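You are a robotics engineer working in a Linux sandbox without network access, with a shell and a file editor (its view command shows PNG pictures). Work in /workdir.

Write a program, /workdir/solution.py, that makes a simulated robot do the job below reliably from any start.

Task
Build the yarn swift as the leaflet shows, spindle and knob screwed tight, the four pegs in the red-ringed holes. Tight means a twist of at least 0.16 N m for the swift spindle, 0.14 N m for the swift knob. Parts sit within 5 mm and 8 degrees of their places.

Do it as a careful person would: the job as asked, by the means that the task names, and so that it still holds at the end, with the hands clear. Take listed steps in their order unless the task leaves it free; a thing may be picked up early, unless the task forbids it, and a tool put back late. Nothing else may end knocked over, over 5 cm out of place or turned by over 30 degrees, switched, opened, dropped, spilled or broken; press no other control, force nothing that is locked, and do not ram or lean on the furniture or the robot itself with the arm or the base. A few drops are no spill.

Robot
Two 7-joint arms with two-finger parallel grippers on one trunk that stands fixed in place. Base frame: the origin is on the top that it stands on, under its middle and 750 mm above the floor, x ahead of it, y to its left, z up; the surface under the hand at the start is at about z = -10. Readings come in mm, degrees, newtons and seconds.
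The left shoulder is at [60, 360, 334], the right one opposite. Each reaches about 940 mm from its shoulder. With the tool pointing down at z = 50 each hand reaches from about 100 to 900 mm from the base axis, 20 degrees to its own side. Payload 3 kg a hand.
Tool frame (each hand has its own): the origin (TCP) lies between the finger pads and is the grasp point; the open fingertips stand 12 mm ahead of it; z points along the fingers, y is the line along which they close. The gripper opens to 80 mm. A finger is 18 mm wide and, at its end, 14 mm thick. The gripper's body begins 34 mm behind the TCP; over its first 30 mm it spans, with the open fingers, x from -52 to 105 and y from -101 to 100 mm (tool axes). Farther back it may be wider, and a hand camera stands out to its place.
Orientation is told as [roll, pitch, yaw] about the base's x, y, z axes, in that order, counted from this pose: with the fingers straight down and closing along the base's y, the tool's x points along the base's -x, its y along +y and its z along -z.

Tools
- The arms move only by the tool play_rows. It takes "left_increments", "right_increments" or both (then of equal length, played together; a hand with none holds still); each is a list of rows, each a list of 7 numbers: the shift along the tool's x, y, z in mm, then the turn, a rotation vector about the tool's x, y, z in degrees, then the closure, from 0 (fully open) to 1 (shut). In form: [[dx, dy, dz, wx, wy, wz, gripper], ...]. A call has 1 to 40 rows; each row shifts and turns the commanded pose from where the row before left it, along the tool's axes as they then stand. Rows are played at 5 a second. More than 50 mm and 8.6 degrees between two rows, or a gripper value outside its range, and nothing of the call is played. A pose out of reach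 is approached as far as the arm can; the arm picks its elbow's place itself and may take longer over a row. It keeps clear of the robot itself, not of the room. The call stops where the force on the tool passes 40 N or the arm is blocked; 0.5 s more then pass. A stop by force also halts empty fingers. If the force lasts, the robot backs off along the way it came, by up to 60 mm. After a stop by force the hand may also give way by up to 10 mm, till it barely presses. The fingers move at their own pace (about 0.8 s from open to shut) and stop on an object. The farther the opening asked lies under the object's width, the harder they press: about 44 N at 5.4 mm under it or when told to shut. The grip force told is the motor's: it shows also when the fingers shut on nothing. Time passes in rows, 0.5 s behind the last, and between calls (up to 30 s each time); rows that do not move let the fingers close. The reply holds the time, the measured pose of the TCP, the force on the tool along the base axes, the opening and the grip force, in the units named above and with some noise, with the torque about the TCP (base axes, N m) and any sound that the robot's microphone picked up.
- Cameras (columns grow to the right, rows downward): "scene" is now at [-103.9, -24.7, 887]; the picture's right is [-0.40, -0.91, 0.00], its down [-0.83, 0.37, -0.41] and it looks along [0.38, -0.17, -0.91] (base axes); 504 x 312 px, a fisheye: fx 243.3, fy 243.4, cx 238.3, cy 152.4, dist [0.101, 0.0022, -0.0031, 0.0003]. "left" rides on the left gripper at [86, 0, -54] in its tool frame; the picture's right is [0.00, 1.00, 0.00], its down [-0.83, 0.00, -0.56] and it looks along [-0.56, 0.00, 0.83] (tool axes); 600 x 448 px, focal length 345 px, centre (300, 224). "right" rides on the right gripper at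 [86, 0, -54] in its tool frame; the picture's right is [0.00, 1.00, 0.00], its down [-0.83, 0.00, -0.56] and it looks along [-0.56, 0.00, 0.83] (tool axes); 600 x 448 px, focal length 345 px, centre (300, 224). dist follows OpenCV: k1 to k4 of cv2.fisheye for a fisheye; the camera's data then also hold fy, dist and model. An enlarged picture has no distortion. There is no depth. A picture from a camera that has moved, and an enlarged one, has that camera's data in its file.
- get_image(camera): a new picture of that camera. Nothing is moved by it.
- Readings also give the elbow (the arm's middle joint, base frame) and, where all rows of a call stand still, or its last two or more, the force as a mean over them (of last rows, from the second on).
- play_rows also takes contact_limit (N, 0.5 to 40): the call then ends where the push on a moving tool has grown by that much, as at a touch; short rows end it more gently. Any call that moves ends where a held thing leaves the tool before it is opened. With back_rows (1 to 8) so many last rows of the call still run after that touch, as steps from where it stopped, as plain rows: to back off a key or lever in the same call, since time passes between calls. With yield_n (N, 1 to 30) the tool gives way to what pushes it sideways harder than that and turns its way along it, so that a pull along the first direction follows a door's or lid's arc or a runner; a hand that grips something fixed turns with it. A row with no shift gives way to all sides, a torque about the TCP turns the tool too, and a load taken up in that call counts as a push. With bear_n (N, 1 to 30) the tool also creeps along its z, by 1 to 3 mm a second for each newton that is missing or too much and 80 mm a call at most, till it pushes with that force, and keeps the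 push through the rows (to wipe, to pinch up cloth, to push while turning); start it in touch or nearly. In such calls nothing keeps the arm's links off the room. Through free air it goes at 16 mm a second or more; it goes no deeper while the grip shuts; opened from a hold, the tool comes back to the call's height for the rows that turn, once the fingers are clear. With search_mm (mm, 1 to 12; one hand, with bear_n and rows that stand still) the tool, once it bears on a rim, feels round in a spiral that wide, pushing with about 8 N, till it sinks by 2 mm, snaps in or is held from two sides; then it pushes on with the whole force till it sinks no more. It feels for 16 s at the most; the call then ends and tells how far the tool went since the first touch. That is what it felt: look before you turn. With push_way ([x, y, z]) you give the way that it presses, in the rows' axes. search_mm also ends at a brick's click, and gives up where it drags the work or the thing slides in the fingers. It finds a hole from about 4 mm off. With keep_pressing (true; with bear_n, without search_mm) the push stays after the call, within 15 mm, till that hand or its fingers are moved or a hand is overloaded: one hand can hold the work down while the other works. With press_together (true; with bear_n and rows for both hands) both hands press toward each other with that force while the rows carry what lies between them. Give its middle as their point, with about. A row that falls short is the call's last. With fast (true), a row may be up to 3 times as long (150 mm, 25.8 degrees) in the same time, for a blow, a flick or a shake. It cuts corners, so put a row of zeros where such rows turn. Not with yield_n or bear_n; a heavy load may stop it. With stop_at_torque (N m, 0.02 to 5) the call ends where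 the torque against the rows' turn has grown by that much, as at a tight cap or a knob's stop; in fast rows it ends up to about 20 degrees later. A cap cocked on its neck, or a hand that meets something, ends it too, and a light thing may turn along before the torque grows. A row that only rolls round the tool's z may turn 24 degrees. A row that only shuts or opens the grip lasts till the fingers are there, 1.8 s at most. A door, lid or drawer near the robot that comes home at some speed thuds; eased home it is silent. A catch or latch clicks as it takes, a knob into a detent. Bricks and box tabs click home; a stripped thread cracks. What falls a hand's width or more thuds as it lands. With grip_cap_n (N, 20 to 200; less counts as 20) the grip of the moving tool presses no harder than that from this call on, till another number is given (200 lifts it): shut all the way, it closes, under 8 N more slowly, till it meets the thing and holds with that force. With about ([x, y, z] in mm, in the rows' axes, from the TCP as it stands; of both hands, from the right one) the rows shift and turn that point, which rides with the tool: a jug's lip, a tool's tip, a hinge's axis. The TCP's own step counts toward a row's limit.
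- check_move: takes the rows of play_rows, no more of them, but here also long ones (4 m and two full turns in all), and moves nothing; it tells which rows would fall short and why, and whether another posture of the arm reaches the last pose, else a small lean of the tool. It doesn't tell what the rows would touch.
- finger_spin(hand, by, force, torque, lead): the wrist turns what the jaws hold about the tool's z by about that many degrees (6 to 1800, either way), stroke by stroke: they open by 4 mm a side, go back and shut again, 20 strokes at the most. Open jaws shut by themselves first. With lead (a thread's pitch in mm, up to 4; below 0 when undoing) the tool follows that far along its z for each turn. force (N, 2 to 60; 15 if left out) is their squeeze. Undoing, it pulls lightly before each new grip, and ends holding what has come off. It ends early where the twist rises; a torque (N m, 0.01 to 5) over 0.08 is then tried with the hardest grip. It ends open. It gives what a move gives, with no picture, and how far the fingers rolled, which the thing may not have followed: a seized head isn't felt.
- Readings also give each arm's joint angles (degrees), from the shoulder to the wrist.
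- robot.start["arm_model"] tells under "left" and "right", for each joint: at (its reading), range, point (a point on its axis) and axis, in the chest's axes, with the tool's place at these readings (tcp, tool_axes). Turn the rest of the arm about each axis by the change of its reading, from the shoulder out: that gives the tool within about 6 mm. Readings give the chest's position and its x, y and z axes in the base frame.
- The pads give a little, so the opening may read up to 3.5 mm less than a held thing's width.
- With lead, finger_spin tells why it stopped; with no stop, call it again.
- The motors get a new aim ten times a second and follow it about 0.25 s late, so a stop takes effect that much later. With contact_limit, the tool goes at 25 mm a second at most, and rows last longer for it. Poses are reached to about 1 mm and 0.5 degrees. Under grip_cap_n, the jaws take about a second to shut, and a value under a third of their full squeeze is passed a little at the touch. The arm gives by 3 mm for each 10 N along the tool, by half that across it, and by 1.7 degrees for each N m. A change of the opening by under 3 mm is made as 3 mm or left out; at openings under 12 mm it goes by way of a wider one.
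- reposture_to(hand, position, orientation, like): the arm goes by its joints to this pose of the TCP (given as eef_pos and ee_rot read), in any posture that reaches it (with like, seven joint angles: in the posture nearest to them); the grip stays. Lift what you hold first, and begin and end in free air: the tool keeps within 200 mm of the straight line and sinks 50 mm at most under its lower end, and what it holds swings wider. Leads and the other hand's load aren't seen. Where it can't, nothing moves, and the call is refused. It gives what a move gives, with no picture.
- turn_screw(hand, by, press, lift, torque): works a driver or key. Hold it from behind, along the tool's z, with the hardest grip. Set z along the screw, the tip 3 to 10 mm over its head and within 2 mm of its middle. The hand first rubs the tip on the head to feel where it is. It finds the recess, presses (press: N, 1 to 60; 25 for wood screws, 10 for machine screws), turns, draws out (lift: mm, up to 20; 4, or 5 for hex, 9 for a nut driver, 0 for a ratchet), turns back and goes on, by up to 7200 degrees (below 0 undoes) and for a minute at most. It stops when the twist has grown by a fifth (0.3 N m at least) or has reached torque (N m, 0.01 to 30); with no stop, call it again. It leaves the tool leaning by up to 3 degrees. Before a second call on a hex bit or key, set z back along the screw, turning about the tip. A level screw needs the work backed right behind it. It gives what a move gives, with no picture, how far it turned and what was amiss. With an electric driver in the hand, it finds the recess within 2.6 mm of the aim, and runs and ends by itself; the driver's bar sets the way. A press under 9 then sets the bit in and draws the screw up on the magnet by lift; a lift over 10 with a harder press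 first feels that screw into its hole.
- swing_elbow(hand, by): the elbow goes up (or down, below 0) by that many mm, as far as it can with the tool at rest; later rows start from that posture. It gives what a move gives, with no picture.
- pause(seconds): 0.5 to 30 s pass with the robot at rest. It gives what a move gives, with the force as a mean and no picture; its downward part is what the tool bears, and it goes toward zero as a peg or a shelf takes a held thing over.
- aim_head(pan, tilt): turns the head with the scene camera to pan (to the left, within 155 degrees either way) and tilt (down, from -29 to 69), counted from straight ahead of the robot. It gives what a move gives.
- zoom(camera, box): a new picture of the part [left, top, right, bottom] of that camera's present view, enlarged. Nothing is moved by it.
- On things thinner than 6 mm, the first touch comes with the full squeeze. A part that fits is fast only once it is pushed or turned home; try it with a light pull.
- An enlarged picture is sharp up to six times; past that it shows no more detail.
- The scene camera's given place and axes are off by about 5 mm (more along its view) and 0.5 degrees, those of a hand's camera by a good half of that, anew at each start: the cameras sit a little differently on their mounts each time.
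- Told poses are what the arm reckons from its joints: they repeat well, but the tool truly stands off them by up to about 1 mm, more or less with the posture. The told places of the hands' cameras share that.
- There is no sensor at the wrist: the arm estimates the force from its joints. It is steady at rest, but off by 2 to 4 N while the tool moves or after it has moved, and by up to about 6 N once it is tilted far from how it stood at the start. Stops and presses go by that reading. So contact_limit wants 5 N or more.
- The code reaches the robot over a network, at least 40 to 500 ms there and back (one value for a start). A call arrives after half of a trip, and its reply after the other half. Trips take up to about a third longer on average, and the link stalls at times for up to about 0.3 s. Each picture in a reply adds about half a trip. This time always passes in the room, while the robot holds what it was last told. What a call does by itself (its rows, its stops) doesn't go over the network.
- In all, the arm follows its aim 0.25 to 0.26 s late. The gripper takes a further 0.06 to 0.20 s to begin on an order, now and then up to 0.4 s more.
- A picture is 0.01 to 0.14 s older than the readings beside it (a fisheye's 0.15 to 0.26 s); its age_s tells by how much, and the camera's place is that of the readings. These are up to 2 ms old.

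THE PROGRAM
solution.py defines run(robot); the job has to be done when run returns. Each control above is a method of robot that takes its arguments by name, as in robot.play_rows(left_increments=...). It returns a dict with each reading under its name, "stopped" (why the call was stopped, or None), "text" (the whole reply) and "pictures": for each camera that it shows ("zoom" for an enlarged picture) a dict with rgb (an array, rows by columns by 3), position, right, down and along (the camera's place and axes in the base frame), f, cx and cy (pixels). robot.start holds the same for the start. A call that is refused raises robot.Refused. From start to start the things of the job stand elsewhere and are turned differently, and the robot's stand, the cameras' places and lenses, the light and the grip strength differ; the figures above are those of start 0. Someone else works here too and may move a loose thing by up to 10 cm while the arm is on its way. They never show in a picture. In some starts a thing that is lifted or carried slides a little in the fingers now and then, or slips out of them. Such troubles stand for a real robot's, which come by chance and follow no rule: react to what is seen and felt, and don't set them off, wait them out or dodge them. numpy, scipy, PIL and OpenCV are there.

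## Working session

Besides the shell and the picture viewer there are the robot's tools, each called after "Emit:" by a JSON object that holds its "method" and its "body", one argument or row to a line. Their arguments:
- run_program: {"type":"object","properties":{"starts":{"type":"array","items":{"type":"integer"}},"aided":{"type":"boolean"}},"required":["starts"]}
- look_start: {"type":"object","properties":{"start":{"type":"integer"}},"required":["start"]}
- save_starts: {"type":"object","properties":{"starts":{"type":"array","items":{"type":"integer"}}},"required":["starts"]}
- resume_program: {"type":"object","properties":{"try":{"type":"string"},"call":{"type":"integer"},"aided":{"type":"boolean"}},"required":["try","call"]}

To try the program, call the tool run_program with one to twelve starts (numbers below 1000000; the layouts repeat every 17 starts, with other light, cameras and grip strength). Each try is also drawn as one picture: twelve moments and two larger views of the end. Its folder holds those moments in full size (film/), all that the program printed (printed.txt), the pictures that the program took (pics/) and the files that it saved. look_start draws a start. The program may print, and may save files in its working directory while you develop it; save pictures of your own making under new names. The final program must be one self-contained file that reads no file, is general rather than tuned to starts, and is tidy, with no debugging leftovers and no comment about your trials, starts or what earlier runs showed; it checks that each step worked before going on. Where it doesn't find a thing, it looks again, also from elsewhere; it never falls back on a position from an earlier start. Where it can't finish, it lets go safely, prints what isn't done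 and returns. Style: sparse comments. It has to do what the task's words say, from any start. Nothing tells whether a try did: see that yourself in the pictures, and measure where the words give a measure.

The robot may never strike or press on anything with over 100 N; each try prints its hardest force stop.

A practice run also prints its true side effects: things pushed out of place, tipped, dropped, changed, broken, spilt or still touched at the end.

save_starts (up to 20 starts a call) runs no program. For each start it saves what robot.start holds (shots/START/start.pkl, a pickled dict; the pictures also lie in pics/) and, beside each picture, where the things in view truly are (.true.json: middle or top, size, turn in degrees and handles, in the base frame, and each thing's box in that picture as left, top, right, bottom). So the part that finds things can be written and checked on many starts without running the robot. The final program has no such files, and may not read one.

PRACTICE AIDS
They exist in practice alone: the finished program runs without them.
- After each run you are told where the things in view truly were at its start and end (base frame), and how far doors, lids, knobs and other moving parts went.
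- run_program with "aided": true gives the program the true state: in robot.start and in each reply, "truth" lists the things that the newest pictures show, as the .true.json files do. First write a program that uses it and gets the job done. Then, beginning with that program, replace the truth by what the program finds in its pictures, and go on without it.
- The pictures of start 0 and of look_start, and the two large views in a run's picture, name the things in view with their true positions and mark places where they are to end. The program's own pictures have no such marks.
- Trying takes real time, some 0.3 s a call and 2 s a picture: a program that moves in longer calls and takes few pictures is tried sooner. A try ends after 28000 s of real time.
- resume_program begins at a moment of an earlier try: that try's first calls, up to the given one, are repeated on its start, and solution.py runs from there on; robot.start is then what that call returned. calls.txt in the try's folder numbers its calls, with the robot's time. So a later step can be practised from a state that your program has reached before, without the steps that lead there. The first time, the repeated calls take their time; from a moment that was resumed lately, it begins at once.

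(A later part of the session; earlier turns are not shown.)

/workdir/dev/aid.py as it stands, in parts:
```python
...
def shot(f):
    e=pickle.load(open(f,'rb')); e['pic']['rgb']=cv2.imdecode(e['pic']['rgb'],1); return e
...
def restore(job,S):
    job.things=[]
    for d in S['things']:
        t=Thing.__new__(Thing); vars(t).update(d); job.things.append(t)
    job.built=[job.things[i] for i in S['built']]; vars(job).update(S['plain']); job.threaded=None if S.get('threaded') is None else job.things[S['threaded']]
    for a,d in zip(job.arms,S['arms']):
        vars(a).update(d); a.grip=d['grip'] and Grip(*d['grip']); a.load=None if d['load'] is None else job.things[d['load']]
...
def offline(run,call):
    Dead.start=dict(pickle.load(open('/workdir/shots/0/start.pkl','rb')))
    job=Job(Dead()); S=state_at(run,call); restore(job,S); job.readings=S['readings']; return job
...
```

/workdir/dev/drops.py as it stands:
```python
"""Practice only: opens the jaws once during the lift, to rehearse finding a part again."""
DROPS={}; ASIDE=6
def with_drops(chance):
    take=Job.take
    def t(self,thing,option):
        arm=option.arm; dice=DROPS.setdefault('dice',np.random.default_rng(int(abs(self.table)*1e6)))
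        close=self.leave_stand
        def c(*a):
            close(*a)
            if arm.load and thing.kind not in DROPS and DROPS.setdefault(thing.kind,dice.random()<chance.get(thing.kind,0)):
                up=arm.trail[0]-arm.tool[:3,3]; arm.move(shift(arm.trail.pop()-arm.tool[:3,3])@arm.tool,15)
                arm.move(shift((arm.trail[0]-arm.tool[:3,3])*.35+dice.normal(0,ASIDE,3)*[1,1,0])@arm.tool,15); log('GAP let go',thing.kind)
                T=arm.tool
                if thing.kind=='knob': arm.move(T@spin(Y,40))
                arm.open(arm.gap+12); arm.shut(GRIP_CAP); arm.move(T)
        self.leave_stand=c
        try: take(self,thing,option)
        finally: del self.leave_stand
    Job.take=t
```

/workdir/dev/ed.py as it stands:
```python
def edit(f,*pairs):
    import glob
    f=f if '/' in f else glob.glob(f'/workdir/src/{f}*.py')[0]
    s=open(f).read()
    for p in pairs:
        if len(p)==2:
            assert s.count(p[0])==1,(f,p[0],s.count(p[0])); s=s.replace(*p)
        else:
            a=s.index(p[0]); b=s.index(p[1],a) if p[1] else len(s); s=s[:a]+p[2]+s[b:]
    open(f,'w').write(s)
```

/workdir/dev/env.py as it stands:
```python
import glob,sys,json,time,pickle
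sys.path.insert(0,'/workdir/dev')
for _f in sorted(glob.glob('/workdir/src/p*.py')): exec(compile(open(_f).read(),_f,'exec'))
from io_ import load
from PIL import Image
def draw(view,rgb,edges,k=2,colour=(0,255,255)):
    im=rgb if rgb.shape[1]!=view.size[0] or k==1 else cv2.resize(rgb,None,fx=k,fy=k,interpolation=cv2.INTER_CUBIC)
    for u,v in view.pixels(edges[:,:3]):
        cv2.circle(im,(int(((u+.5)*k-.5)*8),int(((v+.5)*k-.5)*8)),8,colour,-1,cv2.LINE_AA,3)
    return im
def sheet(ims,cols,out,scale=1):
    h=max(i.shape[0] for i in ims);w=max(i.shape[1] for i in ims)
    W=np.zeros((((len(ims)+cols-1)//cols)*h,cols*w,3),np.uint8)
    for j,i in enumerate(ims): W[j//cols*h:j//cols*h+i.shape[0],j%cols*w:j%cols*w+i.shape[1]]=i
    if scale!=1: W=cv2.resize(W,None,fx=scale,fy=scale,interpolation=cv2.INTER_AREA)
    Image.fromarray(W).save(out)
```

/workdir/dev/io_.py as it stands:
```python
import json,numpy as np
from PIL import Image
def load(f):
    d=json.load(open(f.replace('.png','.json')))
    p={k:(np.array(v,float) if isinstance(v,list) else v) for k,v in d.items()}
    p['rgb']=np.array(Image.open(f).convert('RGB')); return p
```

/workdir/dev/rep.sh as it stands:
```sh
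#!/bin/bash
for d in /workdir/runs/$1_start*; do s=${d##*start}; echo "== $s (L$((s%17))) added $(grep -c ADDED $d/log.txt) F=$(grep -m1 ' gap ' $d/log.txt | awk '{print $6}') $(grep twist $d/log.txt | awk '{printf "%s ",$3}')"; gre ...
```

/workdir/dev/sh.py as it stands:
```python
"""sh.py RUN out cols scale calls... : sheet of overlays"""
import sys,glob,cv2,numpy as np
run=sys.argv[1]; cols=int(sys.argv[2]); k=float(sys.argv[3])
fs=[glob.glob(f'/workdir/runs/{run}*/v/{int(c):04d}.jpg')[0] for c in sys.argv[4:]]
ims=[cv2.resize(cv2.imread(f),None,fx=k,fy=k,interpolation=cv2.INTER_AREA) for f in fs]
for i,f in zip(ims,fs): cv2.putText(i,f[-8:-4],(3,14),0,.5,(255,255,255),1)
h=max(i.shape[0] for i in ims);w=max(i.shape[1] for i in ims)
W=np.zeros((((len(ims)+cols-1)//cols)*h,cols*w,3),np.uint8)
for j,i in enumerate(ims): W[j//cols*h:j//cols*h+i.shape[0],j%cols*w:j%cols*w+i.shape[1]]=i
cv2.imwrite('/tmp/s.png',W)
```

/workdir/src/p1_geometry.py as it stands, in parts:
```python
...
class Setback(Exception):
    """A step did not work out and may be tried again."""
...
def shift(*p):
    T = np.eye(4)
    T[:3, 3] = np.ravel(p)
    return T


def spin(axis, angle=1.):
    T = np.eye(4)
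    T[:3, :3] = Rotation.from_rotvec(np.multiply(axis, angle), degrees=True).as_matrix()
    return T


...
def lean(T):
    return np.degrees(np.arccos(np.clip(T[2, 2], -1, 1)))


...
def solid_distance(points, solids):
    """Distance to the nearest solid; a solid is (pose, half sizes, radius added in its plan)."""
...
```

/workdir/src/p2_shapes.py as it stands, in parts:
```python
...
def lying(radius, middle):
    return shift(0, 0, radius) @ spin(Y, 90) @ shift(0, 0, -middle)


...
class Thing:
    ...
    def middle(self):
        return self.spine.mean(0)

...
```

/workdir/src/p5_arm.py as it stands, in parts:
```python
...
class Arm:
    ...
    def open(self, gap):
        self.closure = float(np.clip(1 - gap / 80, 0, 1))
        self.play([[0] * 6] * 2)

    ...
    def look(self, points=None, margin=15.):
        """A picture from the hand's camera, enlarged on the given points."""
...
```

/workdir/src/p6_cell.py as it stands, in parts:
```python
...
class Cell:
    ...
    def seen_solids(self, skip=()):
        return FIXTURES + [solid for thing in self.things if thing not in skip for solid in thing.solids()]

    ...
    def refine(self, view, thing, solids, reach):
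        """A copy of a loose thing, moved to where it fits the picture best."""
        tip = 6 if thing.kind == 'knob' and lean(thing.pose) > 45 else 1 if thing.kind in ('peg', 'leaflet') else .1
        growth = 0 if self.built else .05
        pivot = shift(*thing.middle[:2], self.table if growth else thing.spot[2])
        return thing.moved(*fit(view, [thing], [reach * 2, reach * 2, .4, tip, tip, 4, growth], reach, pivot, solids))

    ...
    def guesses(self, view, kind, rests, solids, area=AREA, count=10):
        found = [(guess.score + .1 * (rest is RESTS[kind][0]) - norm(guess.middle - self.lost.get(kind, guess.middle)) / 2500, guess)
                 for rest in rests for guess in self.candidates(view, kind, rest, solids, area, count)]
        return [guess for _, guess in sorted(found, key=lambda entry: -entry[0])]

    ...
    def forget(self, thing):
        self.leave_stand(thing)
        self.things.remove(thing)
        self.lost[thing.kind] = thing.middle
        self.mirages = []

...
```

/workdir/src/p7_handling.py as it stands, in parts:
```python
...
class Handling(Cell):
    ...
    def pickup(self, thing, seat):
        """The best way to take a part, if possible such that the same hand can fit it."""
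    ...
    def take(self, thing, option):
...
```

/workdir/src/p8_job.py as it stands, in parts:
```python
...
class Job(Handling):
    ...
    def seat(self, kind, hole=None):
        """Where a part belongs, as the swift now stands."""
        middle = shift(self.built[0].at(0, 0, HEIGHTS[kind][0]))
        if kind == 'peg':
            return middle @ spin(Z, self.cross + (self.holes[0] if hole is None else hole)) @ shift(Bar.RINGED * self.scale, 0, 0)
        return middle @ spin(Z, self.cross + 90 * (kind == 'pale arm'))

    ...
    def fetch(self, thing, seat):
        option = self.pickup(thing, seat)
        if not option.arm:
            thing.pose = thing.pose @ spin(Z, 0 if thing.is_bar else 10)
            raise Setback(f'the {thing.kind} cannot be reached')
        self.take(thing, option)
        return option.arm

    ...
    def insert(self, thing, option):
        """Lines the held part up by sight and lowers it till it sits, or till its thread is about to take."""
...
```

View /tmp/s.png

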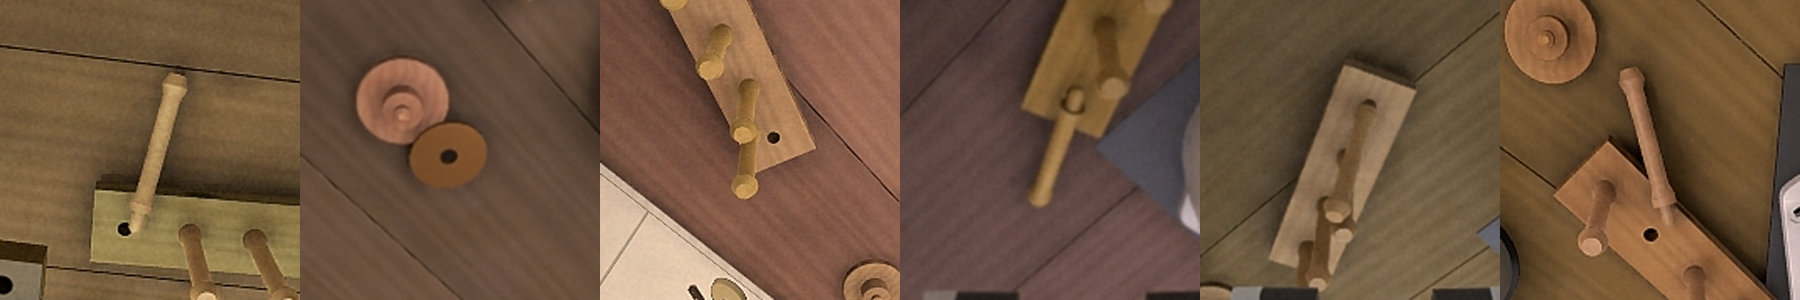

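```bash
cd /workdir; python - <<'E'
import sys; sys.path.insert(0,'dev')
from ed import edit
edit('p2',("""def lying(radius, middle):
    return shift(0, 0, radius) @ spin(Y, 90) @ shift(0, 0, -middle)""","""def lying(height, middle, tilt=90):
    return shift(0, 0, height) @ spin(Y, tilt) @ shift(0, 0, -middle)"""),
("('washer', np.eye(4), 360, 2.)],","('washer', np.eye(4), 360, 2.),\n               ('washer', lying(7, 2, 10), 60, 2.), ('washer', lying(19, 2, 40), 20, 2.)],"),
("('peg', lying(9.2, 58), 6, 2.5)],","('peg', lying(9.2, 58), 6, 2.5),\n            ('peg', lying(21, 58, 104), 6, 2.5), ('peg', shift(0, 0, 21), 360, 1.6)],"))
edit('p6',("""        tip = 6 if thing.kind == 'knob' and lean(thing.pose) > 45 else 1 if thing.kind in ('peg', 'leaflet') else .1
""","""        fallen = thing.form in ('peg', 'washer') or thing.kind == 'knob' and lean(thing.pose) > 45
        rise, tip = (4, 6) if fallen else (.4, 1 if thing.kind in ('peg', 'leaflet') else .1)
"""),("reach * 2, .4, tip, tip, 4, growth]","reach * 2, rise, tip, tip, 4, growth]"))
E
cat > dev/lost.py <<'E'
exec(open('/workdir/dev/env.py').read()); exec(open('/workdir/dev/aid.py').read())
np.set_printoptions(precision=0,suppress=True,linewidth=200)
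for run,call,kind,P in (('044_start163',565,'peg',(228,-46,13)),('044_start164',305,'washer',(347,77,4)),('044_start166',511,'peg',(344,-213,67)),('044_start167',476,'peg',(184,-248,21)),('044_start169',482,'peg',(320,-269,65)),('044_start155',596,'peg',(101,-165,16))):
    j=offline(run,call); e=shot(f'/workdir/runs/{run}/d/{call:04d}.pkl'); j.call=lambda *a,**k:{'pictures':{'zoom':e['pic']}}
    a=[a for a in j.arms if a.name==e['args']['camera']][0]; v=a.look(); t=time.time()
    G=j.guesses(v,kind,RESTS[kind],j.seen_solids())
    print(run,'%.0fs'%(time.time()-t),*['%s %.2f %s %.0f |'%(g.form,g.score,g.middle-P,lean(g.pose)) for g in G[:4]])
E
python dev/lost.py
```

```text
044_start163 8s peg 0.69 [-1. -0. -2.] 105 | peg 0.68 [ -2.  -2. -15.] 94 | peg 0.48 [ 17.  -6. -10.] 89 | peg 0.47 [-112.   28.   -9.] 91 |
044_start164 4s washer 0.80 [-2.  3. -5.] 9 | washer 0.79 [-3.  1. -1.] 10 | washer 0.65 [-11. -59.  13.] 31 | washer 0.59 [ -9. -57.   5.] 14 |
044_start166 11s peg in block 0.67 [ 7.  5. -7.] 1 | peg 0.60 [ 1. -0. -2.] 1 | peg 0.43 [-222.    6.  -65.] 92 | peg 0.39 [ 73. 255. -66.] 90 |
044_start167 11s peg 0.68 [-1.  1. -3.] 105 | peg 0.53 [ -8.  11. -15.] 93 | peg in block 0.41 [-28. 173.  49.] 1 | peg 0.43 [-17.  31.  -1.] 112 |
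044_start169 11s peg 0.58 [-28.  63.  10.] 2 | peg 0.40 [-3. 11. 12.] 4 | peg 0.41 [-167.  142.  -46.] 106 | peg 0.38 [-210.   16.   11.] 2 |
044_start155 7s peg 0.75 [ 0. -0. -1.] 102 | peg 0.60 [-128.  -67.   57.] 2 | peg 0.61 [ -1.   0. -10.] 95 | peg 0.53 [-303.   11.    1.] 107 |
```

```bash
cd /workdir; python - <<'E'
import sys; sys.path.insert(0,'dev')
from ed import edit
edit('p2',("self.paleness = 0.","self.paleness, self.misses = 0., 0"))
edit('p6',("""            apart = solid_distance(guess.middle, solids) > 3 and (solid_distance(edges, solids) < -3).sum() < .1 * len(edges)
""","""            others = solids if form in STANDS else solids + self.stands
            apart = solid_distance(guess.middle, others) > 7 and (solid_distance(edges, others) < -3).sum() < .15 * len(edges)
"""),
("        solids, guess = self.seen_solids([thing]), thing\n","    def guesses(","""        solids, guesses = self.seen_solids([thing]), [thing]
        for guess in guesses:
            view = arm.look(guess.spine, 45)
            found = self.refine(view, guess, solids, 7)
            if found.score > SURE:
                thing.form, thing.pose, thing.score = found.form, found.pose, found.score
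                return view
            if guess is thing:
                area = thing.middle[:2] + [[-270], [270]]
                guesses += self.guesses(arm.look(thing.middle, 190), thing.kind, RESTS[thing.kind], solids, area, 6)[:2]
        return None

"""))
edit('p8',("""    def fetch(self, thing, seat):
""","""    def fetch(self, thing, seat):
        thing.misses += 1
        if thing.misses > 5:
            self.forget(thing)
            self.mirages.append(thing)
            raise Setback(f'the {thing.kind} cannot be taken')
"""),("""        self.take(thing, option)
""","""        self.take(thing, option)
        thing.misses = 0
"""),("key=lambda thing: self.pickup(thing, self.seat(kind)).cost)","key=lambda thing: self.pickup(thing, self.seat(kind)).cost + 30 * thing.misses)"),("2.5, 12\n","2.5, 15\n"))
E
sed -i "s/t=Thing.__new__(Thing); vars(t).update(d)/t=Thing.__new__(Thing); t.misses=0; vars(t).update(d)/" dev/aid.py
python dev/lost.py; awk '$1>=382 && $1<=430' runs/044_start163/log.txt | cut -c1-130; python dev/sh.py 044_start163 4 .6 $(ls runs/044_start163/v | cut -c1-4 | awk '$1>=400 && $1<=416')
```

```text
044_start163 8s peg 0.69 [-1. -0. -2.] 105 | peg 0.48 [ 17.  -6. -10.] 89 | peg 0.47 [-112.   28.   -9.] 91 | peg 0.46 [-246.  176.  -12.] 93 |
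044_start164 4s washer 0.80 [-2.  3. -5.] 9 | washer 0.79 [-3.  1. -1.] 10 | washer on block 0.42 [ -7. -51.   7.] 0 | washer on block 0.40 [-13. -61.   7.] 0 |
044_start166 11s peg in block 0.67 [ 7.  5. -7.] 1 | peg 0.60 [ 1. -0. -2.] 1 | peg 0.43 [-222.    6.  -65.] 92 | peg 0.39 [ 73. 255. -66.] 90 |
044_start167 11s peg 0.68 [-1.  1. -3.] 105 | peg in block 0.41 [-28. 173.  49.] 1 | peg 0.43 [-17.  31.  -1.] 112 |
044_start169 12s peg 0.40 [-3. 11. 12.] 4 | peg 0.41 [-167.  142.  -46.] 106 | peg 0.38 [-210.   16.   11.] 2 | peg 0.38 [-166.  143.  -58.] 93 |
044_start155 7s peg 0.75 [ 0. -0. -1.] 102 | peg 0.53 [-303.   11.    1.] 107 | peg in block 0.39 [-300.   64.   50.] 1 | peg 0.48 [-238.  336.  -11.] 92 |
 382 SETBACK the knob slipped out
 391  track r knob True 0.37>0.70 [262.9 -45.9   7.8] [ 2.4 -3.3  0.2]
 391 take knob right cost 79 tilt 50 [ 53.4  86.9 127.5] [ 49.  33.   2. 103.  14.  91.  15.]
 396  track r knob True 0.70>0.74 [262.9 -45.6   7.7] [-0.   0.3 -0.1]
 398  track r knob True 0.74>0.68 [262.8 -45.7   7.6] [-0.1 -0.2 -0.1]
 405  gap 30.8 of 32.3 25.4 [ 2.6 -2.5  0. ]
 408  inspect knob 0.70 [ 0.9  0.3 -0.6 -0.3  0.9  0.3]
 408 insert knob right cost 39 [  0.   0. 100.] [  63.   45.   -0.   60.   25.  114. -146.]
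 412  inspect knob 0.83 [-0.7 -0.5  0.3 -0.1 -0.1  0. ]
 415 SETBACK the swift is not where it was
 416 set_down right
 421  short 0.8
 424 take knob right cost 67 tilt 45 [  0.   0. 170.] [ 46.  17.   1. 121.   1.  88.   1.]
 428  track r knob True 0.83>0.70 [333.1 -67.3   7.9] [ 0.2 -0.1  0.2]
 430  track r knob True 0.70>0.74 [333.2 -67.2   8. ] [0.2 0.  0.1]
```

View /tmp/s.png

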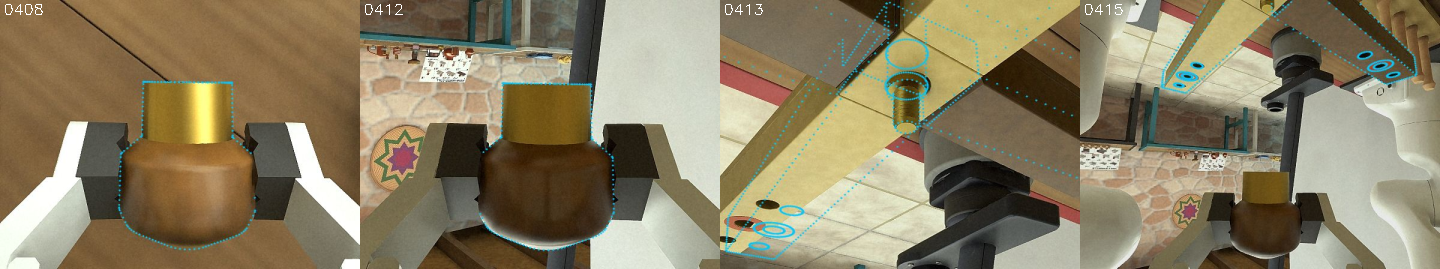

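```bash
cd /workdir; rm -rf runs/00* runs/01* runs/022* runs/023* runs/024* runs/025* runs/026* runs/027* runs/028* runs/029* runs/03[0-5]*; cat > solution.py <<'E'
exec(open('/workdir/dev/trial.py').read()); exec(open('/workdir/dev/drops.py').read()); STOP['setbacks']=9
with_drops({'spindle':0,'washer':.7,'dark arm':.3,'pale arm':.3,'knob':0,'peg':1}); ASIDE=14
E
```

```text
(no output)
```

Emit:
{"method": "run_program", "body": {
  "starts": [137,139,141,143,144,145],
  "aided": true
}}

```text
start 137: the program ran to its end; ended at 647 s after 454 calls; force stops 0; side effects: none; picture: runs/045_start137/film.png
truly, at the start (base frame, mm): limestone swift foot middle [408.0, 264.0, 25.0], turned 91.0 degrees; brass washer middle [413.0, 108.0, 17.0], turned -70.0 degrees; dark swift arm middle [335.0, 427.0, 3.0], turned 13.0 degrees; pale swift arm middle [185.0, 520.0, 3.0], turned 0.0 degrees; skein peg middle [141.0, -7.0, 51.0], turned -86.0 degrees; skein peg middle [145.0, -53.0, 51.0], turned -86.0 degrees; skein peg middle [148.0, -100.0, 51.0], turned -86.0 degrees; skein peg middle [152.0, -146.0, 51.0], turned -86.0 degrees; swift spindle middle [387.0, -139.0, 10.0], turned 60.0 degrees; swift knob middle [234.0, 188.0, 10.0], turned 67.0 degrees; leaflet middle [658.0, 146.0, 119.0], turned -82.0 degrees; washer block middle [413.0, 108.0, 8.0], turned -70.0 degrees
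truly, at the end (base frame, mm): limestone swift foot middle [408.0, 264.0, 25.0], turned 91.0 degrees; brass washer middle [407.0, 75.0, 0.0], turned -65.0 degrees; dark swift arm middle [335.0, 427.0, 3.0], turned 13.0 degrees; pale swift arm middle [185.0, 520.0, 3.0], turned 0.0 degrees; skein peg middle [141.0, -7.0, 51.0], turned -86.0 degrees; skein peg middle [145.0, -53.0, 51.0], turned -86.0 degrees; skein peg middle [148.0, -100.0, 51.0], turned -86.0 degrees; skein peg middle [152.0, -146.0, 51.0], turned -86.0 degrees; swift spindle middle [408.0, 264.0, 103.0], turned 49.0 degrees; swift knob middle [234.0, 188.0, 10.0], turned 67.0 degrees; washer block middle [416.0, 113.0, 8.0], turned -67.0 degrees; leaflet middle [658.0, 146.0, 119.0], turned -82.0 degrees; peg block middle [147.0, -77.0, 3.0], turned -86.0 degrees

start 139: the program ran to its end; ended at 1434 s after 744 calls; force stops 0; side effects: none; picture: runs/045_start139/film.png
truly, at the start (base frame, mm): limestone swift foot middle [357.0, 127.0, 28.0], turned 87.0 degrees; brass washer middle [272.0, -65.0, 20.0], turned -77.0 degrees; dark swift arm middle [319.0, 285.0, 6.0], turned -174.0 degrees; pale swift arm middle [368.0, 454.0, 6.0], turned 175.0 degrees; skein peg middle [90.0, -72.0, 54.0], turned -57.0 degrees; skein peg middle [116.0, -111.0, 54.0], turned -57.0 degrees; skein peg middle [141.0, -150.0, 54.0], turned -57.0 degrees; skein peg middle [167.0, -189.0, 54.0], turned -57.0 degrees; swift spindle middle [382.0, -141.0, 12.0], turned -79.0 degrees; swift knob middle [281.0, -147.0, 12.0], turned 67.0 degrees; leaflet middle [671.0, -177.0, 122.0], turned -104.0 degrees
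truly, at the end (base frame, mm): limestone swift foot middle [358.0, 129.0, 28.0], turned 84.0 degrees; dark swift arm middle [358.0, 129.0, 141.0], turned -17.0 degrees; pale swift arm middle [358.0, 129.0, 141.0], turned 73.0 degrees; skein peg middle [480.0, 93.0, 191.0], turned -44.0 degrees; skein peg middle [322.0, 6.0, 191.0], turned -13.0 degrees; skein peg middle [235.0, 164.0, 191.0], turned -19.0 degrees; skein peg middle [395.0, 253.0, 190.0], turned -88.0 degrees; swift spindle middle [358.0, 129.0, 106.0], turned -172.0 degrees; swift knob middle [358.0, 129.0, 170.0], turned -33.0 degrees
The swift is built.

start 141: the program ran to its end; ended at 1056 s after 656 calls; force stops 0; side effects: none; picture: runs/045_start141/film.png
truly, at the start (base frame, mm): limestone swift foot middle [386.0, 263.0, 30.0], turned -108.0 degrees; brass washer middle [450.0, 87.0, 21.0], turned -113.0 degrees; dark swift arm middle [333.0, 411.0, 5.0], turned 5.0 degrees; pale swift arm middle [383.0, 562.0, 5.0], turned 20.0 degrees; skein peg middle [160.0, 39.0, 59.0], turned -104.0 degrees; skein peg middle [147.0, -11.0, 59.0], turned -104.0 degrees; skein peg middle [135.0, -61.0, 59.0], turned -104.0 degrees; skein peg middle [122.0, -111.0, 59.0], turned -104.0 degrees; swift spindle middle [438.0, -66.0, 13.0], turned 91.0 degrees; swift knob middle [241.0, 192.0, 13.0], turned -5.0 degrees; leaflet middle [664.0, 66.0, 122.0], turned -79.0 degrees; washer block middle [450.0, 87.0, 11.0], turned -113.0 degrees
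truly, at the end (base frame, mm): limestone swift foot middle [386.0, 263.0, 30.0], turned -108.0 degrees; brass washer middle [386.0, 263.0, 141.0], turned -84.0 degrees; dark swift arm middle [385.0, 264.0, 154.0], turned 75.0 degrees; pale swift arm middle [386.0, 264.0, 154.0], turned -15.0 degrees; skein peg middle [249.0, 300.0, 209.0], turned 30.0 degrees; skein peg middle [523.0, 227.0, 209.0], turned 125.0 degrees; skein peg middle [422.0, 400.0, 209.0], turned -150.0 degrees; skein peg middle [349.0, 126.0, 209.0], turned 61.0 degrees; swift spindle middle [386.0, 263.0, 116.0], turned 12.0 degrees; swift knob middle [386.0, 263.0, 186.0], turned 0.0 degrees
The swift is built.

start 143: the program ran to its end; ended at 1333 s after 726 calls; force stops 0; side effects: none; picture: runs/045_start143/film.png
truly, at the start (base frame, mm): limestone swift foot middle [171.0, 53.0, 30.0], turned 6.0 degrees; brass washer middle [440.0, 65.0, 21.0], turned -124.0 degrees; dark swift arm middle [420.0, 254.0, 5.0], turned -4.0 degrees; pale swift arm middle [405.0, 406.0, 5.0], turned 22.0 degrees; skein peg middle [214.0, -151.0, 60.0], turned -96.0 degrees; skein peg middle [208.0, -204.0, 60.0], turned -96.0 degrees; skein peg middle [202.0, -256.0, 60.0], turned -96.0 degrees; skein peg middle [196.0, -308.0, 60.0], turned -96.0 degrees; swift spindle middle [440.0, -122.0, 12.0], turned -88.0 degrees; swift knob middle [442.0, -262.0, 12.0], turned -101.0 degrees; leaflet middle [626.0, -53.0, 120.0], turned -81.0 degrees; washer block middle [440.0, 65.0, 10.0], turned -124.0 degrees; peg block middle [205.0, -230.0, 4.0], turned -96.0 degrees
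truly, at the end (base frame, mm): limestone swift foot middle [171.0, 53.0, 30.0], turned 6.0 degrees; dark swift arm middle [170.0, 53.0, 158.0], turned 166.0 degrees; pale swift arm middle [171.0, 53.0, 158.0], turned -104.0 degrees; skein peg middle [30.0, 88.0, 214.0], turned -21.0 degrees; skein peg middle [135.0, -88.0, 214.0], turned -24.0 degrees; skein peg middle [312.0, 16.0, 214.0], turned -19.0 degrees; skein peg middle [207.0, 195.0, 214.0], turned -143.0 degrees; swift spindle middle [171.0, 53.0, 118.0], turned 83.0 degrees; swift knob middle [171.0, 53.0, 190.0], turned 161.0 degrees
The swift is built.

start 144: the program ran to its end; ended at 438 s after 265 calls; force stops 0; side effects: none; picture: runs/045_start144/film.png
truly, at the start (base frame, mm): limestone swift foot middle [325.0, 18.0, 35.0], turned -12.0 degrees; brass washer middle [365.0, -145.0, 26.0], turned -87.0 degrees; dark swift arm middle [374.0, 189.0, 10.0], turned -7.0 degrees; pale swift arm middle [494.0, 312.0, 10.0], turned 10.0 degrees; skein peg middle [267.0, -263.0, 63.0], turned -101.0 degrees; skein peg middle [257.0, -313.0, 63.0], turned -101.0 degrees; skein peg middle [248.0, -363.0, 63.0], turned -101.0 degrees; skein peg middle [238.0, -413.0, 63.0], turned -101.0 degrees; swift spindle middle [424.0, -255.0, 18.0], turned -167.0 degrees; swift knob middle [86.0, -188.0, 18.0], turned 7.0 degrees; leaflet middle [624.0, -361.0, 136.0], turned -90.0 degrees; peg block middle [253.0, -338.0, 10.0], turned -101.0 degrees; washer block middle [365.0, -145.0, 16.0], turned -87.0 degrees
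truly, at the end (base frame, mm): limestone swift foot middle [325.0, 18.0, 35.0], turned -12.0 degrees; brass washer middle [335.0, -118.0, 7.0], turned -81.0 degrees; dark swift arm middle [374.0, 189.0, 10.0], turned -7.0 degrees; pale swift arm middle [494.0, 312.0, 10.0], turned 10.0 degrees; skein peg middle [267.0, -263.0, 63.0], turned -101.0 degrees; skein peg middle [257.0, -313.0, 63.0], turned -101.0 degrees; skein peg middle [248.0, -363.0, 63.0], turned -101.0 degrees; skein peg middle [238.0, -413.0, 63.0], turned -101.0 degrees; swift spindle middle [325.0, 18.0, 119.0], turned 156.0 degrees; swift knob middle [86.0, -188.0, 18.0], turned 7.0 degrees; washer block middle [370.0, -148.0, 16.0], turned -86.0 degrees; peg block middle [253.0, -338.0, 10.0], turned -101.0 degrees; leaflet middle [624.0, -361.0, 136.0], turned -90.0 degrees

start 145: the program ran to its end; ended at 678 s after 386 calls; force stops 0; side effects: none; picture: runs/045_start145/film.png
truly, at the start (base frame, mm): limestone swift foot middle [505.0, 81.0, 25.0], turned 179.0 degrees; brass washer middle [394.0, -140.0, 16.0], turned -83.0 degrees; dark swift arm middle [530.0, 217.0, 1.0], turned -1.0 degrees; pale swift arm middle [444.0, 388.0, 1.0], turned 20.0 degrees; skein peg middle [172.0, -148.0, 52.0], turned -91.0 degrees; skein peg middle [170.0, -197.0, 52.0], turned -91.0 degrees; skein peg middle [169.0, -246.0, 52.0], turned -91.0 degrees; skein peg middle [168.0, -295.0, 52.0], turned -91.0 degrees; swift spindle middle [245.0, -28.0, 8.0], turned 0.0 degrees; swift knob middle [231.0, 125.0, 8.0], turned 145.0 degrees; leaflet middle [629.0, -290.0, 132.0], turned -87.0 degrees; washer block middle [394.0, -140.0, 6.0], turned -83.0 degrees
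truly, at the end (base frame, mm): limestone swift foot middle [504.0, 81.0, 25.0], turned 179.0 degrees; brass washer middle [388.0, -175.0, 4.0], turned -80.0 degrees; dark swift arm middle [530.0, 217.0, 1.0], turned -1.0 degrees; pale swift arm middle [444.0, 388.0, 1.0], turned 20.0 degrees; skein peg middle [172.0, -148.0, 52.0], turned -91.0 degrees; skein peg middle [170.0, -197.0, 52.0], turned -91.0 degrees; skein peg middle [169.0, -246.0, 52.0], turned -91.0 degrees; skein peg middle [168.0, -295.0, 52.0], turned -91.0 degrees; swift spindle middle [504.0, 81.0, 107.0], turned -47.0 degrees; swift knob middle [231.0, 125.0, 8.0], turned 145.0 degrees; washer block middle [394.0, -140.0, 6.0], turned -83.0 degrees; peg block middle [170.0, -222.0, 1.0], turned -91.0 degrees; leaflet middle [629.0, -290.0, 132.0], turned -87.0 degrees
```

```bash
cd /workdir; sed -i 's/\\|refused//' dev/rep.sh; dev/rep.sh 045 16
```

```text
== 137 (L1) added 1 F=39.9 0.25 
 134 SETBACK the spindle slipped out
 347 GAP let go washer
 351 SETBACK the washer slipped out
 384 SETBACK the washer slipped out
 415 SETBACK the washer cannot be reached
 415 SETBACK the washer cannot be reached
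 415 SETBACK the washer cannot be reached
 415 SETBACK the washer cannot be reached
 415 SETBACK the washer cannot be reached
 415 SETBACK the washer cannot be taken
 453 SETBACK the washer cannot be reached
== 139 (L3) added 9 F=38.1 0.25 0.27 
 281 GAP let go washer
 285 SETBACK the washer slipped out
 340 GAP let go dark arm
 344 SETBACK the dark arm slipped out
 561 GAP let go peg
 565 SETBACK the peg slipped out
 743 VERDICT sp 0/1/0 da 0/1/0 pa 0/1/0 kn 0/1/0 sk -3/1/4 sk -2/1/3 sk -2/1/4 sk -1/0/1
== 141 (L5) added 9 F=39.0 0.29 0.26 
 469 GAP let go peg
 473 SETBACK the peg slipped out
 608 SETBACK the peg slipped out
 655 VERDICT sp 0/1/0 br 0/0/0 da 1/0/0 pa 1/0/0 kn 0/0/0 sk -1/1/3 sk -2/1/1 sk -2/1/3 sk -1/1/1
== 143 (L7) added 9 F=32.8 0.02 0.25 0.03 0.26 
 119 set_down left
 317 GAP let go washer
 321 SETBACK the washer slipped out
 573 GAP let go peg
 577 SETBACK the peg slipped out
 725 VERDICT sp 0/0/0 da 1/1/0 pa 0/1/0 kn 0/-0/0 sk -2/1/2 sk -2/1/3 sk -2/1/1 sk -1/1/0
== 144 (L8) added 1 F=36.7 0.22 
 244 GAP let go washer
 248 SETBACK the washer slipped out
 256 SETBACK the washer cannot be reached
 256 SETBACK the washer cannot be reached
 256 SETBACK the washer cannot be reached
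 256 SETBACK the washer cannot be reached
 256 SETBACK the washer cannot be reached
 256 SETBACK the washer cannot be taken
 264 SETBACK the washer cannot be reached
 264 SETBACK the washer cannot be reached
 264 SETBACK the washer cannot be reached
== 145 (L9) added 1 F=41.3 0.26 
 276 GAP let go washer
 280 SETBACK the washer slipped out
 288 SETBACK the washer cannot be reached
 288 SETBACK the washer cannot be reached
 288 SETBACK the washer cannot be reached
 288 SETBACK the washer cannot be reached
 288 SETBACK the washer cannot be reached
 288 SETBACK the washer cannot be taken
 378 SETBACK the washer was not found
 385 SETBACK the washer cannot be reached
 385 SETBACK the washer cannot be reached
```

```bash
cd /workdir && ls && wc -l src/*.py && cat dev/build.py && cat src/p1_geometry.py src/p2_shapes.py
```

```text
dev
pics
runs
shots
solution.py
src
start0
  112 src/p1_geometry.py
  192 src/p2_shapes.py
  230 src/p3_vision.py
  151 src/p4_kinematics.py
  308 src/p5_arm.py
  259 src/p6_cell.py
  226 src/p7_handling.py
  333 src/p8_job.py
 1811 total
import glob,re,sys
s=''.join(open(f).read().strip('\n')+'\n\n\n' for f in sorted(glob.glob('/workdir/src/p*.py'))).rstrip('\n')+'\n'
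open(sys.argv[1] if sys.argv[1:] else '/workdir/solution.py','w').write(re.sub(r'\n{4,}','\n\n\n',s))
"""Builds the yarn swift: spindle, washer, dark arm, pale arm, knob and four pegs.

Things are found by matching the edges of their shapes in the pictures. Each move is planned
against a model of the arms and the things, and each step is checked by sight or touch.
Lengths are in mm, angles in degrees, poses are 4 x 4 matrices in the base frame.
"""
import itertools
from collections import namedtuple
from contextlib import suppress

import cv2
import numpy as np
from numpy.linalg import inv, norm
from scipy.sparse.csgraph import dijkstra
from scipy.spatial import cKDTree
from scipy.spatial.transform import Rotation

X, Y, Z = np.eye(3)
DOWN = np.diag([-1., 1., -1., 1.])


class Setback(Exception):
    """A step did not work out and may be tried again."""


# ---------------------------------------------------------------- geometry

def unit(v):
    return v / np.maximum(norm(v, axis=-1, keepdims=True), 1e-9)


def dot(a, b):
    return (a * b).sum(-1)


def shift(*p):
    T = np.eye(4)
    T[:3, 3] = np.ravel(p)
    return T


def spin(axis, angle=1.):
    T = np.eye(4)
    T[:3, :3] = Rotation.from_rotvec(np.multiply(axis, angle), degrees=True).as_matrix()
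    return T


def frame(origin, z, x):
    T = shift(origin)
    z = unit(np.array(z, float))
    x = unit(x - z * dot(z, np.array(x)))
    T[:3, :3] = np.stack([x, np.cross(z, x), z], 1)
    return T


def carry(T, points):
    return np.asarray(points) @ np.swapaxes(T[..., :3, :3], -1, -2) + (
        T[..., None, :3, 3] if T.ndim > 2 else T[:3, 3])


def carry_edges(T, edges):
    return np.hstack([carry(T, edges[:, :3]), edges[:, 3:] @ T[:3, :3].T])


def rotvec(T):
    return Rotation.from_matrix(T[..., :3, :3]).as_rotvec(degrees=True)


def heading(v):
    return np.degrees(np.arctan2(v[1], v[0]))


def lean(T):
    return np.degrees(np.arccos(np.clip(T[2, 2], -1, 1)))


def cheapest(options, default=(np.inf, None, None)):
    return min(options, key=lambda option: option[0], default=default)


def near(A, B, distance, angle):
    return norm(A[:3, 3] - B[:3, 3]) < distance and norm(rotvec(inv(A) @ B)) < angle


def between(A, B, step, angle=8.):
    """Poses on the straight way from A to B, both included."""
    turn, way = rotvec(inv(A) @ B), B[:3, 3] - A[:3, 3]
    count = int(np.ceil(max(norm(way) / step, norm(turn) / angle, 1)))
    return [shift(way * t) @ A @ spin(turn, t) for t in np.linspace(0, 1, count + 1)]


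def solid_distance(points, solids):
    """Distance to the nearest solid; a solid is (pose, half sizes, radius added in its plan)."""
    if not solids:
        return np.full(points.shape[:-1], 1e3)
    poses, half, radius = (np.array(part, np.float32) for part in zip(*solids))
    flat = points.reshape(-1, 3).astype(np.float32)
    local = np.swapaxes(poses[:, :3, :3], 1, 2) @ (flat.T - poses[:, :3, 3:])
    x, y, z = np.swapaxes(abs(local) - half[..., None], 0, 1)

    def corner(a, b):
        return np.sqrt(np.maximum(a, 0) ** 2 + np.maximum(b, 0) ** 2) + np.minimum(np.maximum(a, b), 0)
    return corner(corner(x, y) - radius[:, None], z).min(0).reshape(points.shape[:-1])


def drum(radius, low, high, x=0., y=0.):
    return shift(x, y, (low + high) / 2), np.array([0, 0, (high - low) / 2]), radius


def brick(low, high, radius=0.):
    return shift(np.add(low, high) / 2), np.subtract(high, low) / 2, radius


# ---------------------------------------------------------------- shapes, at the kit's nominal size

def circle(radius, height, step, x=0.):
    a = np.linspace(0, 2 * np.pi, max(12, int(2 * np.pi * radius / step)), endpoint=False)
    cos, sin = np.cos(a), np.sin(a)
    return np.stack([x + radius * cos, radius * sin, height + 0 * a, -sin, cos, 0 * a], 1)


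def stroke(a, b, step):
    a, way = np.array(a, float), np.subtract(b, a)
    count = max(1, int(round(norm(way) / step)))
    t = (np.arange(count)[:, None] + .5) / count
    return np.hstack([a + t * way, np.tile(unit(way), (count, 1))])


class Shape:
    """Gives its edges as rows of a point and a direction."""

    def edges(self, eye, step):
        edges = np.vstack(self.outline(eye, step))
        rays = edges[:, None, :3] + unit(eye - edges[:, None, :3]) * np.geomspace(.6, 130, 30)[:, None]
        return edges[~self.holds(*np.moveaxis(rays, -1, 0)).any(1)]


class Turned(Shape):
    """A turned part. Its profile lists radius, height and whether a line shows there."""

    def __init__(self, profile, solids, rings=()):
        self.r, self.h, self.line = np.array([(0, profile[0][1], 0), *profile, (0, profile[-1][1], 0)]).T
        self.solids, self.rings = solids, rings

    def holds(self, x, y, z):
        return np.hypot(x, y) < np.interp(z, self.h + 1e-4 * np.arange(len(self.h)), self.r) - .25

    def outline(self, eye, step):
        r, h, dr, dh = self.r, self.h, np.diff(self.r), np.diff(self.h)
        parts = [circle(*ring, step) for ring in self.rings]
        for i in range(1, len(r) - 1):
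            ring = circle(r[i], h[i], step)
            reach = ring[:, :2] @ eye[:2] / r[i] - r[i]
            below, above = (dh[k] * reach > dr[k] * (eye[2] - h[i]) for k in (i - 1, i))
            parts.append(ring[(below != above) | (below & (self.line[i] > 0))])
            if dh[i] > 0:
                cos = (r[i] + dr[i] / dh[i] * (eye[2] - h[i])) / max(norm(eye[:2]), 1e-6)
                for a in np.arctan2(eye[1], eye[0]) + np.arccos(cos) * np.array([-1, 1]) if abs(cos) < 1 else ():
                    parts.append(stroke(*[(r[k] * np.cos(a), r[k] * np.sin(a), h[k]) for k in (i, i + 1)], step))
        return parts


class Bar(Shape):
    """An arm of the swift, along x, with its notch up or down."""
    HOLES, RINGED, THICK = (110, 140, 170), 140, 22.
    solids = [brick((-190, -15, 0), (190, 15, 22))]

    def __init__(self, notch_up):
        self.notch_up = notch_up

    def holds(self, x, y, z):
        notch = (abs(x) < 16) & ((z > 10.7) if self.notch_up else (z < 11.3))
        return (abs(x) < 189.7) & (abs(y) < 14.7) & (z > .3) & (z < 21.7) & ~notch

    def outline(self, eye, step):
        back, face = (0, 22) if self.notch_up else (22, 0)
        parts = [circle(6.5, z, step / 2) for z in (11, back)]
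        for s in (-1, 1):
            parts += [circle(5.5, z, step / 2, s * x) for x in self.HOLES for z in (0, 22)]
            parts += [circle(10.5, 22, step / 2, s * self.RINGED), stroke((-190, s * 15, back), (190, s * 15, back), step * 3),
                      stroke((-15, s * 15, 11), (15, s * 15, 11), step), stroke((s * 17, -15, face), (s * 17, 15, face), step)]
            parts += [stroke((s * 190, -15, z), (s * 190, 15, z), step) for z in (0, 22)]
            for y in (-15, 15):
                parts += [stroke((s * 17, y, face), (s * 190, y, face), step * 3),
                          stroke((s * 15.2, y, 11), (s * 16, y, face), step), stroke((s * 190, y, 0), (s * 190, y, 22), step)]
        return parts


class Tent(Shape):
    """The leaflet: its front edge lies along x and it leans back toward y."""
    solids = [(shift(0, 79, 131) @ spin(X, 60), np.array([218, 160, 12]), 0.), brick((-218, 142, 0), (218, 200, 262))]

    def holds(self, x, y, z):
        return z < -1

    def outline(self, eye, step):
        corners = [(-213, 0, 2), (213, 0, 2), (213, 151, 268), (-213, 151, 268)]
        facing = dot(unit(eye), [0, -.87, .49]) > .55
        return [stroke(corners[i - 1], corners[i], step) for i in range(4)] if facing else [np.zeros((0, 6))]


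TOP = np.array([465., 745., 0.])
PEG_TOP = [(9, 16, 1), (9, 21, 0), (6.5, 29, 0), (6.5, 99.8, 0), (9.3, 108.1, 0), (6, 116, 1)]
PEG_SOLIDS = [drum(9, 16, 24), drum(6.5, 0, 116), drum(9.3, 104, 114)]
STANDS = {'washer on block': [drum(32, -24, -16), drum(14, -24, 0), drum(6, 0, 8)], 'peg in block': [drum(38, -5, 16)]}
SHAPES = {
    'foot': Turned([(83, 0, 0), (84.9, 1.7, 0), (84.8, 31, 0), (81.8, 36, 0), (60.6, 49.7, 0), (21.8, 52.3, 1),
                    (21.8, 55.7, 1), (4.9, 56, 0), (4.9, 67, 0), (4.2, 67.7, 0), (3.9, 69.8, 1)],
                   [drum(85, 0, 38), drum(70, 0, 48), drum(22, 0, 55), drum(5, 0, 70)]),
    'spindle': Turned([(16, 0, 1), (16, 16, 1), (18, 24.8, 0), (18, 60, 0), (13.1, 68.2, 0), (18, 78, 0),
                       (18, 85.2, 1), (5.9, 85.3, 0), (5.9, 113.2, 1), (4, 113.4, 0), (4, 123.5, 0), (3.3, 125, 1)],
                      [drum(18, 0, 85), drum(6, 0, 125)]),
    'washer': Turned([(28, 0, 1), (28, 4, 1)], [drum(28, 0, 4)], rings=[(6.5, 4)]),
    'washer on block': Turned([(31.3, -24, 0), (32, -23.2, 0), (32, -16.6, 0), (31, -16, 0), (14, -16, 0), (14, 0, 0),
                               (28, 0, 1), (28, 4, 1)], [drum(28, 0, 4)] + STANDS['washer on block'], rings=[(6.5, 4)]),
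    'knob': Turned([(11, 0, 1), (11, 13, 0), (15.9, 17.1, 0), (15.9, 28.7, 0), (14.3, 31.7, 0), (6, 36, 0)],
                   [drum(11, 0, 36), drum(16, 15, 33)]),
    'peg': Turned([(3.5, 0, 0), (5, 2.5, 0), (5, 16, 0)] + PEG_TOP, PEG_SOLIDS),
    'peg in block': Turned(PEG_TOP, PEG_SOLIDS + STANDS['peg in block']),
    'ring': Turned([(10.5, 21.9, 0), (10.5, 22, 1)], [], rings=[(5.6, 22)]),
    'dark arm': Bar(notch_up=True),
    'pale arm': Bar(notch_up=False),
    'leaflet': Tent(),
}


def lying(height, middle, tilt=90):
    return shift(0, 0, height) @ spin(Y, tilt) @ shift(0, 0, -middle)


# The ways in which a thing can rest on the table, the usual one first:
# its shape, its pose, the step of the turns to try, and the slack of the search.
RESTS = {
    'foot': [('foot', np.eye(4), 360, 5.)],
    'washer': [('washer on block', shift(0, 0, 24), 360, 2.), ('washer', np.eye(4), 360, 2.),
               ('washer', lying(7, 2, 10), 60, 2.), ('washer', lying(19, 2, 40), 20, 2.)],
    'knob': [('knob', np.eye(4), 360, 2.), ('knob', lying(16, 20), 20, 2.)],
    'spindle': [('spindle', lying(18, 55), 7.5, 3.), ('spindle', np.eye(4), 360, 2.)],
    'peg': [('peg in block', shift(0, 0, 5), 360, 1.6), ('peg', lying(9.2, 58), 6, 2.5),
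            ('peg', lying(21, 58, 104), 6, 2.5), ('peg', shift(0, 0, 21), 360, 1.6)],
    'leaflet': [('leaflet', np.eye(4), 5, 12.)],
}
for _kind in ('dark arm', 'pale arm'):
    RESTS[_kind] = [(_kind, shift(-Bar.RINGED, 0, 0), 2, 3.), (_kind, shift(0, 11, 15) @ spin(X, 90), 180, 2.5),
                    (_kind, shift(0, 0, 22) @ spin(X, 180), 360, 2.5)]


def scaled(T, scale):
    return shift(T[:3, 3] * (scale - 1)) @ T


def place_solids(T, solids, scale=1.):
    return [(T @ scaled(P, scale), half * scale, r * scale) for P, half, r in solids]


class Thing:
    def __init__(self, kind, form, pose, scale, score=0.):
        self.kind, self.form, self.pose, self.scale, self.score = kind, form, pose, scale, score
        self.paleness, self.misses = 0., 0

    def moved(self, move, score=0.):
        growth = norm(move[:3, 0])
        return Thing(self.kind, self.form, move @ self.pose / [growth, growth, growth, 1], self.scale * growth, score)

    @property
    def shape(self):
        return SHAPES[self.form]

    @property
    def is_bar(self):
        return isinstance(self.shape, Bar)

    @property
    def spot(self):
        return self.pose[:3, 3]

    @property
    def spine(self):
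        return carry(self.pose, self.balls()[:, :3])

    @property
    def middle(self):
        return self.spine.mean(0)

    def at(self, *point):
        return carry(self.pose, np.multiply(point, self.scale))

    def solids(self):
        return place_solids(self.pose, self.shape.solids, self.scale)

    def edges(self, eye, step, move=np.eye(4)):
        T = move @ self.pose * [self.scale, self.scale, self.scale, 1]
        return carry_edges(T, self.shape.edges(carry(inv(T), eye), step))

    def balls(self):
        """Balls that cover it, in its own frame."""
        if isinstance(self.shape, Turned):
            radius, low, high = self.shape.r.max(), self.shape.h[0], self.shape.h[-1]
            end = min(radius, high - low) / 2
            balls = [(0, 0, z, radius) for z in np.linspace(low + end, high - end, 6)]
        else:
            balls = [(x, 0, 11, 19) for x in np.linspace(-178, 178, 15)]
        return np.column_stack([np.multiply(balls, self.scale), np.full(len(balls), 25)])
```

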